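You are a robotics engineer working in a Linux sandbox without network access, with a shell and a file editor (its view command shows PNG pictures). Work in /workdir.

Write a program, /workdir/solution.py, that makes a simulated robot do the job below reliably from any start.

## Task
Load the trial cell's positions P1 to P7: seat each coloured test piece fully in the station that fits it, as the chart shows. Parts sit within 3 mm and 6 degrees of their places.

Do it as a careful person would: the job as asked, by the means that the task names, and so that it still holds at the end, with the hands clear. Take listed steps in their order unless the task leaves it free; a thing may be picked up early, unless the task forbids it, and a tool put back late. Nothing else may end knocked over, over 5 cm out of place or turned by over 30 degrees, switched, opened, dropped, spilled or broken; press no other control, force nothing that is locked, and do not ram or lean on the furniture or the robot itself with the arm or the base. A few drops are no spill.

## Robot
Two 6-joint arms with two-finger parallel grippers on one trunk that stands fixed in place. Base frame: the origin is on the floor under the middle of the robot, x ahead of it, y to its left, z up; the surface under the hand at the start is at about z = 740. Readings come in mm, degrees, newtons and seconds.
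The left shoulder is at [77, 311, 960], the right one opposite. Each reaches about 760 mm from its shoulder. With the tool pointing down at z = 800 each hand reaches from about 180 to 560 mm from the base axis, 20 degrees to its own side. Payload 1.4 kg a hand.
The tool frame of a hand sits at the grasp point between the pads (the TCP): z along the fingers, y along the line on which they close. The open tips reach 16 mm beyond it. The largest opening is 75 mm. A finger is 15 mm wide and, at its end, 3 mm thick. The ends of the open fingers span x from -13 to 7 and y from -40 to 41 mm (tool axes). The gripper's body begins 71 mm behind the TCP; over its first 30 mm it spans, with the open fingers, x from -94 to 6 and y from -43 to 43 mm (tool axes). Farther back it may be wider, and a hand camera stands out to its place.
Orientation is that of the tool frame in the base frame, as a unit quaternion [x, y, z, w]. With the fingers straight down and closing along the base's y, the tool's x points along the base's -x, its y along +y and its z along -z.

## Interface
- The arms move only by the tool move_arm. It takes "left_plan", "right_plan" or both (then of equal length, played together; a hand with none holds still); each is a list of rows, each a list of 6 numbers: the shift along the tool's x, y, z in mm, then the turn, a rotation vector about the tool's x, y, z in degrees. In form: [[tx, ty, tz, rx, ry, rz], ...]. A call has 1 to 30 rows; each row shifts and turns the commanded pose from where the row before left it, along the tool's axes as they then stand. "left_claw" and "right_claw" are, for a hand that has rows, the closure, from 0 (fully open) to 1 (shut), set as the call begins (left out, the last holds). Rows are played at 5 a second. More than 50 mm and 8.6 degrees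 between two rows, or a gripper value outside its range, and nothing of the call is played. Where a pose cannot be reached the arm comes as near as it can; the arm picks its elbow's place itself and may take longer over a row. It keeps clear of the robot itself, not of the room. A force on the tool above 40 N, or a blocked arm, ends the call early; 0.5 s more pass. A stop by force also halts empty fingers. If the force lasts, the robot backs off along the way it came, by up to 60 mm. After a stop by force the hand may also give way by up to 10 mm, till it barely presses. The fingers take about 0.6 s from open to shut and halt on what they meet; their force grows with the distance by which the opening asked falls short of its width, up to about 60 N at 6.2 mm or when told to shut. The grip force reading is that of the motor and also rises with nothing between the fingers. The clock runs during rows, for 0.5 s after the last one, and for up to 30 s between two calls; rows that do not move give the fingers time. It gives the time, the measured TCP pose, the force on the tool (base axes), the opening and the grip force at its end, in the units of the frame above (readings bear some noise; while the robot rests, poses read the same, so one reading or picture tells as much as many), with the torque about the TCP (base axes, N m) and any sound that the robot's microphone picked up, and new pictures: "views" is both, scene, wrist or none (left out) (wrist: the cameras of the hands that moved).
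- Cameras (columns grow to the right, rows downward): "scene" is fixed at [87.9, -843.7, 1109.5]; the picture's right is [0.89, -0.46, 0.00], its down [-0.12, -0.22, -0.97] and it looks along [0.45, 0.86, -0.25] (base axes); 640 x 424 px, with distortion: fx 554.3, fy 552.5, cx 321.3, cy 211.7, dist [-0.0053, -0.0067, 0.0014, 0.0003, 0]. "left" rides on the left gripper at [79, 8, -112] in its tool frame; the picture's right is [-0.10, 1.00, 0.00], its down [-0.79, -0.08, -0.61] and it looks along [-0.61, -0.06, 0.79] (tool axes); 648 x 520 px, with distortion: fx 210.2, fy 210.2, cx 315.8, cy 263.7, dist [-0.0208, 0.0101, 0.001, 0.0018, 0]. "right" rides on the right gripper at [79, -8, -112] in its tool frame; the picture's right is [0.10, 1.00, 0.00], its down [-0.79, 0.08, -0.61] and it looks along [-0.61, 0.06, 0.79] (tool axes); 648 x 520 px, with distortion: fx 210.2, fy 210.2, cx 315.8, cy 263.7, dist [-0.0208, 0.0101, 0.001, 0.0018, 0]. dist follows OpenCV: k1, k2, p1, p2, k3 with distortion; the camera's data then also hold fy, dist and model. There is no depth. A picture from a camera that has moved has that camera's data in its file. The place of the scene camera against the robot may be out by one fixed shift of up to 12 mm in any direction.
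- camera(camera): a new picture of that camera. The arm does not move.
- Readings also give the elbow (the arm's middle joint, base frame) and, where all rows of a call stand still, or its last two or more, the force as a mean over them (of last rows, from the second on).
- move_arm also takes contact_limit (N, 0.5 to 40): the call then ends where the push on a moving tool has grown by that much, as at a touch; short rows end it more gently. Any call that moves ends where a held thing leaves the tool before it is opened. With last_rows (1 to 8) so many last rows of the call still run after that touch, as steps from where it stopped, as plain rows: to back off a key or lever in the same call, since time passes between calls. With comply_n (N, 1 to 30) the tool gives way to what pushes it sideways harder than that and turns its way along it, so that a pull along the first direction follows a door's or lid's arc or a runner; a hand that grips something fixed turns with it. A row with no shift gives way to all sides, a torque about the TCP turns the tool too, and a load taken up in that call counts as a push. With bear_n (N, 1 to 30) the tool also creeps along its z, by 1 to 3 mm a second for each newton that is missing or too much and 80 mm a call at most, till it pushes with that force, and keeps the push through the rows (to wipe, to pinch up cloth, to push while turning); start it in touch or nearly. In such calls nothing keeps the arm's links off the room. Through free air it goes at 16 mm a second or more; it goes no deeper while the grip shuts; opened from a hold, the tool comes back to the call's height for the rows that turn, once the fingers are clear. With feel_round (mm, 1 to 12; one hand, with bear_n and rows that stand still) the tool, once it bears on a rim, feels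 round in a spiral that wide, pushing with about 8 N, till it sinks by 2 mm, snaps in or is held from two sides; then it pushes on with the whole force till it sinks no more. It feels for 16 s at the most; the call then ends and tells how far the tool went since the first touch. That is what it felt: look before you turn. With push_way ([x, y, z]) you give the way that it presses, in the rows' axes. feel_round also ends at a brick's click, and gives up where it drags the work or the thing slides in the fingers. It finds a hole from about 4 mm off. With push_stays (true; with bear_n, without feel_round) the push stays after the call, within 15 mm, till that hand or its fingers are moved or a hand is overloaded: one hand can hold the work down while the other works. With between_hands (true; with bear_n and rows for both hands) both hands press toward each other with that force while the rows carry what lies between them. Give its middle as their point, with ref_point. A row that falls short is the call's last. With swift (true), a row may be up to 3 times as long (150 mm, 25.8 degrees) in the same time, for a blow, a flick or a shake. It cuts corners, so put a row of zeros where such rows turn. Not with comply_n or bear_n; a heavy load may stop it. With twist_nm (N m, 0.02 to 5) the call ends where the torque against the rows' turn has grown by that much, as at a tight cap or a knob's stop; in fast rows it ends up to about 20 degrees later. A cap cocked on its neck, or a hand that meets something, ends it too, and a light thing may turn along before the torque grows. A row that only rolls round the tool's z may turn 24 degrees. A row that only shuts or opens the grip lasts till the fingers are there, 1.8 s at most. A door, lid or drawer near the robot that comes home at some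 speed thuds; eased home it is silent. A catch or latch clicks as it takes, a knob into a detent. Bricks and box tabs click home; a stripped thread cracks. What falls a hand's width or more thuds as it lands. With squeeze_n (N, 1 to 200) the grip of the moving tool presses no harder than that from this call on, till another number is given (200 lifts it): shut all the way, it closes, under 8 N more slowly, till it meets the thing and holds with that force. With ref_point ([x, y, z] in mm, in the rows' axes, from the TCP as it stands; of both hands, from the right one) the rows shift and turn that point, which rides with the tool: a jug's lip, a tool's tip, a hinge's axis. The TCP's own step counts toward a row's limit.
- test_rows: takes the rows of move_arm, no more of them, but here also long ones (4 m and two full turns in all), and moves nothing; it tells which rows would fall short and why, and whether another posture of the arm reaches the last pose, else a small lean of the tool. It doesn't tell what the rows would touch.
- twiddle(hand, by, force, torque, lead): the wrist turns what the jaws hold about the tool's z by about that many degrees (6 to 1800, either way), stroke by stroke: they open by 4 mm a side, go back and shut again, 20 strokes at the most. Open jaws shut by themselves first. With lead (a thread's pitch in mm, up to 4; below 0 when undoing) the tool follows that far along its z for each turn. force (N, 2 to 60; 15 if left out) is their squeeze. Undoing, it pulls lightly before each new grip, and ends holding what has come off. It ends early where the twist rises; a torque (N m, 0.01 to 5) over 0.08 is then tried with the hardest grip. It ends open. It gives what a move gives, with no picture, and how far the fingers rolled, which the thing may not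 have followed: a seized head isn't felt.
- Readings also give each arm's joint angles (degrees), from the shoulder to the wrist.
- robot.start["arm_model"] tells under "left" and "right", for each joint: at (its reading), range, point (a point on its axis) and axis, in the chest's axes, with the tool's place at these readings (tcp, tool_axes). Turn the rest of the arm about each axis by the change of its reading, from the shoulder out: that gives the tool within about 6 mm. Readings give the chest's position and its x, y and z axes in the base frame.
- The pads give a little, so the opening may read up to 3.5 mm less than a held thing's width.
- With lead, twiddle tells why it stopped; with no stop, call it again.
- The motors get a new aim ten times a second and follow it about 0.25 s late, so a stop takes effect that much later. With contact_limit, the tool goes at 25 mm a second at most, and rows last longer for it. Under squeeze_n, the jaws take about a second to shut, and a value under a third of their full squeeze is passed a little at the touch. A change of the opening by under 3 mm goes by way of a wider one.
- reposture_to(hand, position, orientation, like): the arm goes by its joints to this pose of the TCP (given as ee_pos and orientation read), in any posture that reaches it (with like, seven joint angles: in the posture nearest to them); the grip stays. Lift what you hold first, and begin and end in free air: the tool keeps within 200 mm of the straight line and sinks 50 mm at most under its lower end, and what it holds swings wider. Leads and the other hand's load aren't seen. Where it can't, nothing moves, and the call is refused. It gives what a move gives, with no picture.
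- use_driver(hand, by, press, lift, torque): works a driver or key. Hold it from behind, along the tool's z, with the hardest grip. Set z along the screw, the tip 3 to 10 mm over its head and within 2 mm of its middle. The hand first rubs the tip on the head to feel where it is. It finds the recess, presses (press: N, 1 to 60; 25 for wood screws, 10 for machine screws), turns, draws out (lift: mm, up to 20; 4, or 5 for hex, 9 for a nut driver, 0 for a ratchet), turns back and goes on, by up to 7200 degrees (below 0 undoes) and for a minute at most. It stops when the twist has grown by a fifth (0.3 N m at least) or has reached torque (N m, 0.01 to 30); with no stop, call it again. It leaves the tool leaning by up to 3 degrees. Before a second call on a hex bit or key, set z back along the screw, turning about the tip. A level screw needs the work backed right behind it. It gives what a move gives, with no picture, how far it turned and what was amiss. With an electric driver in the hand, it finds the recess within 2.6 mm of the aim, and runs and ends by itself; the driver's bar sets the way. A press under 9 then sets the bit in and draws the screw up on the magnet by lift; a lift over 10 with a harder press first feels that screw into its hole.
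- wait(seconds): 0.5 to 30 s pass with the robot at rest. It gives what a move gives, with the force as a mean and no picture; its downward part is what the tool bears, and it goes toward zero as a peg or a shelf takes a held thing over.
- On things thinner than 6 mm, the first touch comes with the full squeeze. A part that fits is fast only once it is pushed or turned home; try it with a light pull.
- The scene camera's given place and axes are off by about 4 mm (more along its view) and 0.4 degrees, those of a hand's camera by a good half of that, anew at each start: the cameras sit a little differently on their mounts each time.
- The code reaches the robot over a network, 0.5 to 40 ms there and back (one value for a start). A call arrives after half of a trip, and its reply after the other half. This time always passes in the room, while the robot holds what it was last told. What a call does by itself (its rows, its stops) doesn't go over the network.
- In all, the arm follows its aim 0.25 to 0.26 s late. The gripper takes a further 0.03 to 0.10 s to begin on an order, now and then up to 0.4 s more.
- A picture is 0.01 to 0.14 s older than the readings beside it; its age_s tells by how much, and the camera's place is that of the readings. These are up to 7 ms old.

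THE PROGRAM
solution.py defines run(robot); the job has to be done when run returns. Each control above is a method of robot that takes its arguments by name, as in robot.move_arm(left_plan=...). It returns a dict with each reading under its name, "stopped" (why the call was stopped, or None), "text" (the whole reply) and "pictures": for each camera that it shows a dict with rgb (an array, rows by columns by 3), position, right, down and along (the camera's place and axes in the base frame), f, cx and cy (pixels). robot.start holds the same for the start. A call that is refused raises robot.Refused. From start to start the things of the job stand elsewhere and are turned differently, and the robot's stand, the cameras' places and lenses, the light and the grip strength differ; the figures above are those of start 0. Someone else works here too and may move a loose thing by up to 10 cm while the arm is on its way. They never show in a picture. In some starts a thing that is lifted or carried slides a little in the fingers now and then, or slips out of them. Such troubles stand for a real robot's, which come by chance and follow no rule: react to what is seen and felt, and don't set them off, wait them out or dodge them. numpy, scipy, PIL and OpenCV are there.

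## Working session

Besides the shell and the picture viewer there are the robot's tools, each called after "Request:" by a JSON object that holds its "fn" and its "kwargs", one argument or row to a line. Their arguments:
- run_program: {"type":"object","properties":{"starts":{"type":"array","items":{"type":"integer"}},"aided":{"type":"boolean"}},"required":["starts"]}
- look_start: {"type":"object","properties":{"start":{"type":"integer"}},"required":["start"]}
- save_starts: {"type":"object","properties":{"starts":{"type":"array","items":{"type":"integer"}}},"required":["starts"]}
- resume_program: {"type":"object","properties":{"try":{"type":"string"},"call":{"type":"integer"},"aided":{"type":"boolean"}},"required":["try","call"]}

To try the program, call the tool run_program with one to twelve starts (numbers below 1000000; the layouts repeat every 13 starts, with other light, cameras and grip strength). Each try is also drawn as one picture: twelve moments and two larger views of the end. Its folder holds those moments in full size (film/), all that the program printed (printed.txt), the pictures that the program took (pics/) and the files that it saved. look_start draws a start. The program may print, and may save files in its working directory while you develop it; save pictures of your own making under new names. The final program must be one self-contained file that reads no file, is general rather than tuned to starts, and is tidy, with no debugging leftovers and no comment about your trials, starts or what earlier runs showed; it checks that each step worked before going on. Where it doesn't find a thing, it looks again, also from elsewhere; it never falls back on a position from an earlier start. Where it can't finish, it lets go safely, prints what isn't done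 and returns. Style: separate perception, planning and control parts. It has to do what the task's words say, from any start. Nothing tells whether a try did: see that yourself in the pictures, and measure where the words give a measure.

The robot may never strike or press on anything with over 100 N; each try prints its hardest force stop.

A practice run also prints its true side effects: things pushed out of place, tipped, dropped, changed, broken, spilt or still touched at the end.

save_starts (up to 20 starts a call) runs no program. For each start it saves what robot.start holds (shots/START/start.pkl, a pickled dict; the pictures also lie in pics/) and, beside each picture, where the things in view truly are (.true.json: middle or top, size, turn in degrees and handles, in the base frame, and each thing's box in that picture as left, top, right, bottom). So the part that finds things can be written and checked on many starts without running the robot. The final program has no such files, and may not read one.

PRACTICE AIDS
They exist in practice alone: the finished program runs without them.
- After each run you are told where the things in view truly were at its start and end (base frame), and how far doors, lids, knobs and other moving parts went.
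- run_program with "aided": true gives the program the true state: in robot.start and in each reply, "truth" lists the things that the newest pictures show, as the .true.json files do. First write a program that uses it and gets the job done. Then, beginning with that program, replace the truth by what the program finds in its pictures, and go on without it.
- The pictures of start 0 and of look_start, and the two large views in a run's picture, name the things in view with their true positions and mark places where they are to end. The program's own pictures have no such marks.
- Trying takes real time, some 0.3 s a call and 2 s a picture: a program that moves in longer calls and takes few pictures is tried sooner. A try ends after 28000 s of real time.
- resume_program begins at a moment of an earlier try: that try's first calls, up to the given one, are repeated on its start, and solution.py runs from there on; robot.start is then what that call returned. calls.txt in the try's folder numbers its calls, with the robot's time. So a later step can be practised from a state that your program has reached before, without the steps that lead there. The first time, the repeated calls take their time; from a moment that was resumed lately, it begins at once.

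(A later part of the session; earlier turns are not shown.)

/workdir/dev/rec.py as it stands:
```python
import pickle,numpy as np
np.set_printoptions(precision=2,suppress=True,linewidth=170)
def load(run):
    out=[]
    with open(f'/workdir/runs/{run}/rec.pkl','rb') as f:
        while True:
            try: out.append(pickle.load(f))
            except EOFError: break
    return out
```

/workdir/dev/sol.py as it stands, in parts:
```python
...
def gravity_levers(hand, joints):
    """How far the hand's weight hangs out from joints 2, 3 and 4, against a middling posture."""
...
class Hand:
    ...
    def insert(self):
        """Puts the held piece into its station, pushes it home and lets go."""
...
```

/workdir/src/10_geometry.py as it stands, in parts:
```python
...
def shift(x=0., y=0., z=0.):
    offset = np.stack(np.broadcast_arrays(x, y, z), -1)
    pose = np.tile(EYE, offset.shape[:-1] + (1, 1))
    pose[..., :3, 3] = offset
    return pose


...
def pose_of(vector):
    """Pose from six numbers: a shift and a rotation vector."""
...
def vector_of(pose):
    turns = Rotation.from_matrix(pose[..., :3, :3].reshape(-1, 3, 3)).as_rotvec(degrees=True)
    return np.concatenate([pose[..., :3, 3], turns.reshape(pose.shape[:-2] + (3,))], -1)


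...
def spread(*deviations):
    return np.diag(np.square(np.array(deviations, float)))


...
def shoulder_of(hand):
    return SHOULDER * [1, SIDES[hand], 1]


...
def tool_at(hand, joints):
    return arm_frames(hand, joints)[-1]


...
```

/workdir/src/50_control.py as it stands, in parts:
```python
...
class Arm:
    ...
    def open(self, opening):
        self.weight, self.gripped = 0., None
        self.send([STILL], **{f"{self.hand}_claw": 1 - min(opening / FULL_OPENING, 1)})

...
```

```bash
cd /workdir; cat > dev/a10.py <<'E'
import sys; sys.path.insert(0,'dev')
from rec import *
np.set_printoptions(precision=1,suppress=True,linewidth=200)
for run in sys.argv[1:]:
    V=[r for r in load(run) if r[1]=='view']
    for r in V[:8]+V[8::12]:
        v=r[-1];print(r[2],r[3][0],v[:6],'L',v[6:15],'R',v[21:30])
E
python3 dev/a10.py 010_start5 010_start4; python3 -c "
import pickle
for s in (5,4,0,18):
    d=pickle.load(open(f'/workdir/shots/{s}/start.pkl','rb'));print(d['chest position'],d['chest axes'],d['pictures']['scene']['position'])
"
```

```text
1 l [525.  10. 752.   0.   0.   0.] L [ 0.   0.   0.   0.   0.   0.   0.8 -0.4  0.4] R [ 0.   0.   0.   0.   0.   0.   0.8 -0.4  0.4]
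2 r [533.   -2.5 757.5   0.    0.    0.5] L [-0.2 -0.9 -1.1 -2.6 -2.  -0.2  0.8 -0.5  0.4] R [ 0.   0.   0.   0.   0.   0.   0.8 -0.4  0.4]
3 l [511.3 -14.  752.1   0.    0.   -2.7] L [ 0.2 -0.3 -0.6 -3.6 -2.2 -2.9  0.8 -0.5  0.5] R [-0.9  0.4 -0.1  2.8  1.  -1.2  0.9 -0.4  0.4]
4 l [511.3 -14.  752.1   0.    0.   -2.7] L [ 0.2 -0.3 -0.6 -3.6 -2.2 -2.9  0.8 -0.5  0.5] R [-0.9  0.4 -0.1  2.8  1.  -1.2  0.9 -0.4  0.4]
5 l [516.9 -21.6 750.1   0.    0.   -2.6] L [ 2.  -0.2 -0.4 -3.8 -1.9 -1.1  0.8 -0.4  0.7] R [-2.6  0.9 -0.2  2.5  1.1 -3.   0.9 -0.4  0.4]
6 r [516.9 -21.6 750.    0.    0.   -2.6] L [ 2.  -0.1 -0.3 -3.8 -1.8 -1.1  0.7 -0.4  0.7] R [-2.6  0.9 -0.1  2.4  1.1 -3.   0.9 -0.4  0.4]
7 r [514.1 -26.2 749.9   0.    0.1  -3.1] L [ 2.6 -0.2 -0.3 -3.8 -1.8 -1.   0.8 -0.4  0.7] R [-3.   0.2  0.9  2.6  1.1 -2.8  0.3 -0.4  1. ]
8 r [514.8 -25.2 750.1   0.    0.1  -3. ] L [ 2.5 -0.2 -0.3 -3.8 -1.8 -1.   0.7 -0.4  0.7] R [-2.9  0.7  0.2  3.   1.1 -2.9  0.3 -0.5  1. ]
9 l [511.2 -29.9 752.4   0.    0.1  -3.5] L [ 3.1 -0.2 -0.9 -3.2 -1.8 -0.9  0.8 -0.4  0.6] R [-3.2 -0.7  0.9  3.4  1.  -2.5  0.5 -0.2  1. ]
21 l [512.7 -30.6 749.4  -0.    0.2  -3.8] L [ 3.1  0.9 -1.4 -3.7 -1.7 -1.3 -0.1  0.2  1.1] R [-3.2 -0.5  1.3  2.8  1.1 -2.3  0.6 -0.2  1. ]
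33 r [512.1 -32.5 749.2  -0.1   0.2  -3.9] L [ 3.3  1.  -1.6 -3.5 -1.7 -1.2 -0.1  0.1  0.9] R [-3.5 -0.7  1.3  2.7  0.9 -2.3  0.5  0.1  0.8]
45 r [511.5 -33.  747.7  -0.1   0.6  -3.8] L [ 3.4  1.2 -1.8 -3.3 -1.6 -1.   0.   0.1  0.9] R [-3.7 -0.3  0.7  2.9  0.8 -2.8  0.4  0.5  0.6]
57 r [511.5 -33.5 747.8  -0.1   0.6  -3.8] L [ 3.4  1.2 -1.8 -3.2 -1.6 -0.9  0.1  0.1  0.9] R [-3.7 -0.1  0.1  3.1  0.8 -2.8  0.3  0.8  0.5]
69 l [511.  -31.6 747.2  -0.1   0.8  -3.7] L [ 3.2  1.  -1.7 -3.2 -1.7 -1.   0.2  0.1  0.9] R [-3.5  0.   0.2  3.3  0.8 -2.8  0.4  0.6  0.4]
81 l [510.  -30.  746.1  -0.1   0.8  -3.5] L [ 3.   0.4 -0.8 -3.6 -1.7 -1.   0.5  0.1  0.5] R [-3.3  0.   0.3  3.1  0.9 -2.8  0.4  0.6  0.4]
93 l [510.  -29.9 746.4  -0.1   0.7  -3.5] L [ 3.   0.3 -0.6 -3.6 -1.8 -1.   0.6 -0.   0.4] R [-3.2 -0.   0.3  3.2  0.9 -2.8  0.5  0.7  0.4]
105 l [510.1 -30.1 746.6  -0.1   0.7  -3.5] L [ 3.   0.2 -0.6 -3.6 -1.8 -1.   0.6 -0.1  0.3] R [-3.2 -0.1  0.3  3.2  0.9 -2.8  0.5  0.7  0.4]
117 l [510.2 -30.3 746.8  -0.2   0.7  -3.5] L [ 3.   0.2 -0.6 -3.8 -1.9 -1.   0.6 -0.1  0.6] R [-3.2 -0.3  0.5  3.1  1.  -2.8  0.6  0.6  0.4]
129 l [510.2 -30.4 746.6  -0.2   0.7  -3.6] L [ 3.   0.3 -0.6 -3.9 -1.9 -1.   0.5 -0.   0.7] R [-3.2 -0.3  0.5  3.1  1.  -2.8  0.6  0.6  0.4]
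141 l [510.2 -30.4 746.6  -0.2   0.7  -3.6] L [ 3.   0.2 -0.6 -3.9 -1.9 -1.   0.6 -0.   0.7] R [-3.2 -0.3  0.5  3.1  1.  -2.8  0.6  0.6  0.4]
153 l [510.3 -30.4 746.4  -0.2   0.7  -3.6] L [ 3.   0.3 -0.7 -4.  -1.9 -1.   0.5  0.1  0.6] R [-3.3 -0.3  0.5  3.1  1.  -2.8  0.6  0.6  0.4]
165 l [510.3 -30.4 746.2  -0.2   0.7  -3.5] L [ 3.   0.4 -0.7 -4.  -1.9 -1.   0.4  0.2  0.6] R [-3.2 -0.3  0.4  3.1  1.  -2.8  0.6  0.6  0.3]
177 l [510.2 -30.3 746.4  -0.2   0.7  -3.5] L [ 3.   0.3 -0.6 -4.  -1.9 -1.   0.4  0.1  0.6] R [-3.2 -0.3  0.4  3.1  1.  -2.8  0.6  0.6  0.4]
189 l [510.  -30.1 746.6  -0.2   0.7  -3.5] L [ 2.9  0.3 -0.5 -4.1 -1.9 -1.   0.4  0.1  0.6] R [-3.2 -0.4  0.5  3.1  1.  -2.8  0.6  0.6  0.4]
201 l [509.9 -29.8 746.1  -0.2   0.7  -3.5] L [ 2.9  0.2 -0.4 -4.1 -1.9 -1.   0.5  0.1  0.6] R [-3.2 -0.2  0.4  3.2  1.  -2.8  0.6  0.6  0.4]
213 r [509.7 -29.9 746.   -0.2   0.7  -3.5] L [ 2.9  0.2 -0.4 -4.1 -1.9 -1.   0.4  0.2  0.6] R [-3.2 -0.2  0.4  3.1  1.  -2.8  0.6  0.6  0.4]
1 l [ 315. -465.  752.    0.    0.  -45.] L [ 0.   0.   0.   0.   0.   0.   0.8 -0.4  0.4] R [ 0.   0.   0.   0.   0.   0.   0.8 -0.4  0.4]
2 r [ 318.3 -462.6  751.1   -0.    -0.   -45.2] L [ 0.3  0.6  0.7  1.   0.6 -0.2  0.9 -0.4  0.4] R [ 0.   0.   0.   0.   0.   0.   0.8 -0.4  0.4]
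3 l [ 319.9 -461.9  750.7   -0.     0.   -44.9] L [ 0.1  0.3  1.1  1.   0.6 -0.1  0.9 -0.4  0.4] R [-2.   0.4  0.2  0.7 -3.   2.6  0.9 -0.4  0.4]
4 l [ 319.6 -467.2  744.3   -0.1    0.   -44.9] L [-0.3  0.5  1.1  0.8  0.8 -1.1  0.7 -0.2  1. ] R [-2.1  1.4  0.4 -0.7 -2.9  2.5  0.9 -0.4  0.4]
5 l [ 319.3 -467.8  744.5   -0.1    0.1  -45. ] L [-0.3  0.4  1.1  0.8  0.9 -1.1  0.7 -0.1  1. ] R [-2.1  1.5  0.3 -0.6 -2.8  2.6  0.9 -0.4  0.4]
6 r [ 318.9 -467.2  743.6   -0.2    0.2  -44.8] L [-0.1 -0.3  1.4  0.8  1.  -0.8  1.1  0.1  0.7] R [-2.   1.4  0.4 -0.7 -2.7  2.5  0.9 -0.4  0.4]
7 r [ 327.5 -462.7  738.3   -0.2    0.2  -44.1] L [-0.9 -0.5  2.9 -0.6  1.  -0.9  1.   0.2  0.8] R [-0.3  0.6  2.7 -2.8 -2.8  3.7  0.9 -0.3  0.2]
8 r [ 327.8 -462.4  738.9   -0.2    0.2  -44.1] L [-0.9 -0.5  2.9 -0.6  0.9 -0.9  1.   0.2  0.8] R [-0.1  0.4  2.6 -2.7 -2.7  3.8  1.  -0.3  0.1]
9 r [ 327.  -461.2  739.2   -0.2    0.2  -44.2] L [-1.  -0.7  3.4 -0.9  0.8 -0.9  0.9  0.3  0.9] R [ 0.1 -0.   2.6 -2.5 -2.6  4.2  1.2 -0.2  0.2]
21 r [ 324.5 -460.1  744.2   -0.3    0.6  -44.2] L [-1.  -0.7  2.7  0.4  0.7 -0.8  0.7  0.2  1.1] R [ 0.2  0.4  0.8 -0.8 -1.9  4.2  0.4  0.3  0.5]
33 r [ 325.2 -459.1  748.1   -0.3    0.8  -44.1] L [-1.1 -0.7  2.3  1.   0.6 -0.7  0.5  0.2  1.2] R [ 0.4  0.2  0.4  0.1 -1.9  4.3  0.4 -0.   0.5]
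45 r [ 325.1 -459.1  748.3   -0.3    0.8  -44.1] L [-1.1 -0.7  2.2  1.1  0.6 -0.7  0.5  0.2  1.2] R [ 0.4  0.2  0.4  0.2 -1.9  4.3  0.4 -0.   0.3]
57 r [ 325.2 -459.1  748.4   -0.3    0.8  -44.1] L [-1.1 -0.7  2.2  1.1  0.6 -0.7  0.5  0.2  1.2] R [ 0.4  0.2  0.4  0.2 -1.9  4.3  0.3 -0.   0.3]
69 r [ 325.1 -459.   748.3   -0.3    0.8  -44.1] L [-1.1 -0.7  2.2  1.1  0.6 -0.7  0.5  0.2  1.2] R [ 0.4  0.1  0.2  0.1 -2.   4.3  0.3  0.2  0.1]
81 r [ 325.1 -459.   748.3   -0.3    0.8  -44.1] L [-1.1 -0.7  2.2  1.1  0.6 -0.7  0.5  0.2  1.2] R [ 0.4  0.1  0.2  0.1 -2.   4.3  0.4  0.3  0.1]
93 r [ 325.1 -459.   748.3   -0.3    0.8  -44.1] L [-1.1 -0.7  2.2  1.1  0.6 -0.7  0.5  0.2  1.2] R [ 0.4  0.1  0.2  0.1 -2.   4.3  0.4  0.3  0.1]
105 r [ 325.1 -459.   748.3   -0.3    0.8  -44.1] L [-1.1 -0.7  2.2  1.1  0.6 -0.7  0.5  0.2  1.2] R [ 0.4  0.1  0.2  0.1 -2.   4.3  0.3  0.3  0.1]
[0.1, -0.0, 960.0] [[1.0, -0.0004, 0.0], [0.0004, 1.0, 0.0], [0.0, 0.0, 1.0]] [ 341.4  701.3 1568.6]
[0.1, 0.1, 960.0] [[1.0, 0.0, 0.0], [0.0, 1.0, 0.0], [0.0, 0.0, 1.0]] [-520.9 -861.3 1249.6]
[0.0, 0.0, 960.0] [[1.0, -0.0004, 0.0], [0.0004, 1.0, 0.0], [0.0, 0.0, 1.0]] [  87.9 -843.7 1109.5]
[-0.2, -0.2, 959.8] [[1.0, -0.0004, 0.0], [0.0004, 1.0, 0.0], [0.0, 0.0, 1.0]] [ 227.6  607.8 1631.2]
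```

```bash
cd /workdir; cat > dev/cal2.py <<'E'
import sys; sys.path.insert(0,'dev')
from rec import *; import sol; from sol import *
from scipy.optimize import least_squares as lsq
np.set_printoptions(precision=1,suppress=True,linewidth=200)
def data(run):
    D={h:[] for h in SIDES}
    for r in load(run):
        if r[1]=='view' and r[8]:
            _,_,n,h,pic,wh,pose,info,reg,mount,q,c,op,pl,vals=r
            if any(np.abs(q-d[0]).max()<2 for d in D[h]): continue
            W=info@inv(np.eye(6)+spread(.4,.4,.4,.1,.1,.1)@info);w,V=np.linalg.eigh((W+W.T)/2)
            D[h].append((q,np.clip(q-c,-1.5,1.5)*0,mount,pose,(V*np.sqrt(w.clip(0))).T))
    return {h:[np.array(c) for c in zip(*D[h])] for h in D if D[h]},vals
names=dict(off=(6,2.5),sag=(3,.5),base=(3,15.),tcp=(3,3.),mnt=(3,2.),mrot=(3,.3),brot=(2,1.))
def fit(D,vals,use):
    sig=np.r_[30,30,10,.5,.5,4,np.tile(np.concatenate([[names[k][1] if k in use else 1e-3]*names[k][0] for k in names]),2)]
    n=sum(v[0] for v in names.values());c0=vals[:6].copy();c0[3:5]=0
    def res(x,raw=False):
        p=x*sig;cell=pose_of(c0+p[:6]);out=[];R=[]
        for i,h in enumerate(SIDES):
            a=p[6+i*n:6+(i+1)*n];q,lag,mount,pose,S=D[h]
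            sag=np.insert((a[6:9]+np.array([.85,-.43,.42]))*gravity_levers(h,q),[0,3,3],0,axis=-1)
            sh=shift(*shoulder_of(h))
            T=inv(cell)@sh@pose_of(np.r_[a[9:12],a[21:23],0])@inv(sh)@tool_at(h,q+a[:6]+sag)@pose_of(np.r_[0,0,0,a[12:15]])@mount@pose_of(a[15:21])
            m=vector_of(inv(pose)@T);R.append(m);out.append(np.einsum('nij,nj->ni',S,m).ravel())
        return np.vstack(R) if raw else np.r_[np.concatenate(out),x]
    s=lsq(res,np.zeros(len(sig)),loss='soft_l1',f_scale=2);p=s.x*sig
    print(use,'cost %.0f'%s.cost,'med',np.median(np.abs(res(s.x,True)),0).round(2).tolist(),'cell',c0+p[:6])
    for i in (0,1): print('     ',p[6+i*n:6+(i+1)*n])
for run in sys.argv[1:]:
    D,vals=data(run);print(run,{h:len(D[h][0]) for h in D})
    for use in (['off','sag'],['off','sag','mnt','mrot'],['off','sag','base'],['off','sag','tcp'],['off','sag','base','mnt','mrot'],list(names)): fit(D,vals,use)
E
OPENBLAS_NUM_THREADS=1 timeout 500 python3 dev/cal2.py 010_start5 010_start4
```

```text
010_start5 {'left': 50, 'right': 33}
['off', 'sag'] cost 648 med [0.64, 0.54, 0.62, 0.12, 0.14, 0.13] cell [509.  -30.1 745.4  -0.2   0.8  -3.5]
      [ 2.9  0.4 -0.5 -4.  -1.9 -0.9 -0.5  0.6  0.1 -0.  -0.   0.   0.   0.  -0.   0.   0.  -0.   0.  -0.  -0.  -0.   0. ]
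      [-3.3 -0.1  0.3  3.2  0.9 -2.8 -0.3  1.2  0.1  0.   0.  -0.   0.  -0.  -0.   0.   0.  -0.  -0.  -0.  -0.   0.  -0. ]
['off', 'sag', 'mnt', 'mrot'] cost 584 med [0.62, 0.55, 0.59, 0.1, 0.13, 0.1] cell [508.5 -30.7 748.3  -0.1   0.7  -3.6]
      [ 3.   0.1 -0.5 -3.9 -1.9 -1.  -0.3  0.6 -0.1 -0.  -0.   0.  -0.   0.   0.   0.1  1.6 -1.   0.1  0.   0.   0.   0. ]
      [-3.5 -0.3  0.4  3.6  0.7 -2.8 -0.3  0.9  0.1  0.   0.  -0.   0.  -0.  -0.   1.2  0.8 -0.8 -0.2 -0.2 -0.3 -0.  -0. ]
['off', 'sag', 'base'] cost 644 med [0.69, 0.55, 0.6, 0.11, 0.14, 0.13] cell [509.9 -20.1 746.   -0.2   0.8  -2.1]
      [ 1.5  0.5 -0.7 -4.  -1.9 -1.  -0.5  0.8  0.1 -7.5 -1.7  0.7  0.   0.  -0.   0.  -0.  -0.   0.  -0.  -0.  -0.   0. ]
      [-1.9 -0.2  0.1  3.3  0.9 -2.8 -0.3  1.2  0.2  7.5 -0.7 -0.4  0.  -0.  -0.   0.   0.  -0.  -0.  -0.  -0.   0.  -0. ]
['off', 'sag', 'tcp'] cost 596 med [0.62, 0.5, 0.62, 0.11, 0.14, 0.09] cell [509.2 -30.6 746.5  -0.1   0.7  -3.6]
      [ 3.   0.2 -0.7 -4.  -1.9 -1.1 -0.4  0.8  0.1 -0.  -0.   0.   0.   0.1 -0.1 -0.   0.  -0.  -0.  -0.  -0.   0.   0. ]
      [-3.5 -0.1  0.1  3.6  0.7 -1.6 -0.4  1.1  0.2  0.   0.  -0.   0.3 -0.3 -1.3  0.   0.  -0.  -0.   0.  -0.  -0.  -0. ]
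['off', 'sag', 'base', 'mnt', 'mrot'] cost 580 med [0.66, 0.49, 0.59, 0.11, 0.13, 0.09] cell [509.4 -20.2 747.5  -0.1   0.7  -2.1]
      [ 1.5  0.2 -0.7 -4.  -1.9 -1.  -0.4  0.7 -0.1 -7.9 -1.8 -0.2 -0.   0.   0.   0.2  1.3 -0.9  0.1  0.   0.   0.   0. ]
      [-2.  -0.5  0.4  3.8  0.7 -2.8 -0.2  0.8  0.   8.  -0.6 -2.9  0.  -0.  -0.   0.8  1.7 -1.2 -0.2 -0.2 -0.3 -0.  -0. ]
['off', 'sag', 'base', 'tcp', 'mnt', 'mrot', 'brot'] cost 534 med [0.61, 0.49, 0.59, 0.09, 0.12, 0.06] cell [510.6 -20.  749.1  -0.1   0.3  -2.2]
      [ 1.5  0.1 -0.8 -4.  -1.9 -0.7 -0.4  0.8 -0.1 -7.9 -1.6 -1.2 -0.   0.1  0.4  0.4  1.  -1.  -0.   0.   0.   0.1 -0.1]
      [-1.9 -0.2  0.7  3.6  0.7 -1.4 -0.1  0.7 -0.1  7.7 -0.8 -5.4  0.2  0.1 -1.3 -0.4  2.  -1.7 -0.1 -0.  -0.   0.1 -1. ]
010_start4 {'left': 5, 'right': 44}
['off', 'sag'] cost 204 med [0.45, 0.41, 0.29, 0.07, 0.1, 0.08] cell [ 324.7 -458.6  748.9   -0.3    0.9  -44. ]
      [-1.1 -0.9  2.   1.2  0.7 -0.6 -0.4  1.   0.7  0.   0.   0.   0.   0.   0.  -0.   0.  -0.  -0.  -0.  -0.   0.  -0. ]
      [ 0.4 -0.1  0.1  0.4 -2.   4.3 -0.3  0.7 -0.1 -0.  -0.  -0.   0.  -0.   0.  -0.   0.  -0.  -0.  -0.  -0.  -0.   0. ]
['off', 'sag', 'mnt', 'mrot'] cost 175 med [0.44, 0.39, 0.24, 0.07, 0.09, 0.07] cell [ 325.6 -457.1  749.9   -0.3    0.9  -43.7]
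      [-1.2 -1.1  3.1  0.7  0.9 -0.4 -0.2  0.6  0.1  0.   0.   0.  -0.   0.   0.  -0.6  5.1 -2.6  0.1 -0.   0.   0.  -0. ]
      [ 0.7  0.2  0.1  0.5 -2.1  4.2 -0.4  0.4 -0.1 -0.  -0.  -0.   0.  -0.   0.   0.   0.8 -0.9 -0.2 -0.1 -0.  -0.   0. ]
['off', 'sag', 'base'] cost 195 med [0.42, 0.4, 0.27, 0.07, 0.1, 0.09] cell [ 322.5 -461.1  745.    -0.3    0.9  -44.3]
      [-0.7  0.1  4.4 -1.5  0.9 -0.5 -0.3  0.5  0.3  2.1  1.9 13.2 -0.   0.   0.  -0.   0.  -0.   0.  -0.   0.   0.  -0. ]
      [ 0.2 -0.1  0.1  0.4 -2.   4.3 -0.2  0.7 -0.1 -1.5 -1.4 -4.   0.  -0.   0.  -0.   0.  -0.  -0.  -0.  -0.  -0.   0. ]
['off', 'sag', 'tcp'] cost 193 med [0.48, 0.32, 0.33, 0.07, 0.09, 0.09] cell [ 325.  -458.1  748.1   -0.3    0.9  -43.9]
      [-1.2 -1.2  2.4  0.9  0.7  0.8 -0.3  1.1  0.6 -0.   0.   0.   0.1  0.   1.4 -0.   0.  -0.  -0.  -0.   0.   0.  -0. ]
      [ 0.5  0.2 -0.   0.4 -2.1  4.  -0.4  0.7 -0.  -0.  -0.  -0.   0.1 -0.1  0.2 -0.   0.  -0.  -0.  -0.  -0.  -0.   0. ]
['off', 'sag', 'base', 'mnt', 'mrot'] cost 173 med [0.44, 0.39, 0.24, 0.07, 0.09, 0.08] cell [ 322.1 -460.   746.7   -0.3    0.9  -44.1]
      [-0.7 -0.7  4.3 -0.8  0.9 -0.4 -0.1  0.5  0.1  3.1  1.3  8.  -0.   0.   0.  -1.6  2.2 -1.5  0.1 -0.   0.1  0.  -0. ]
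      [ 0.3  0.2  0.1  0.5 -2.1  4.2 -0.4  0.4 -0.1 -2.3 -1.  -3.3  0.  -0.   0.  -0.   0.8 -0.9 -0.2 -0.1 -0.  -0.   0. ]
['off', 'sag', 'base', 'tcp', 'mnt', 'mrot', 'brot'] cost 168 med [0.38, 0.42, 0.24, 0.06, 0.09, 0.08] cell [ 323.7 -459.9  748.4   -0.1    0.3  -44. ]
      [-0.7 -1.2  5.5 -1.2  0.7  0.8  0.1  0.4 -0.2  3.5  1.3  5.4 -0.2  0.3  0.9 -1.2  2.1 -1.6 -0.1 -0.1  0.  -0.1 -0.9]
      [ 0.4  0.2  0.1  0.5 -2.1  2.5 -0.4  0.4 -0.1 -3.2 -1.1 -4.7  0.2 -0.1  1.8  0.9  1.1 -0.8 -0.1  0.   0.  -0.1 -0.6]
```

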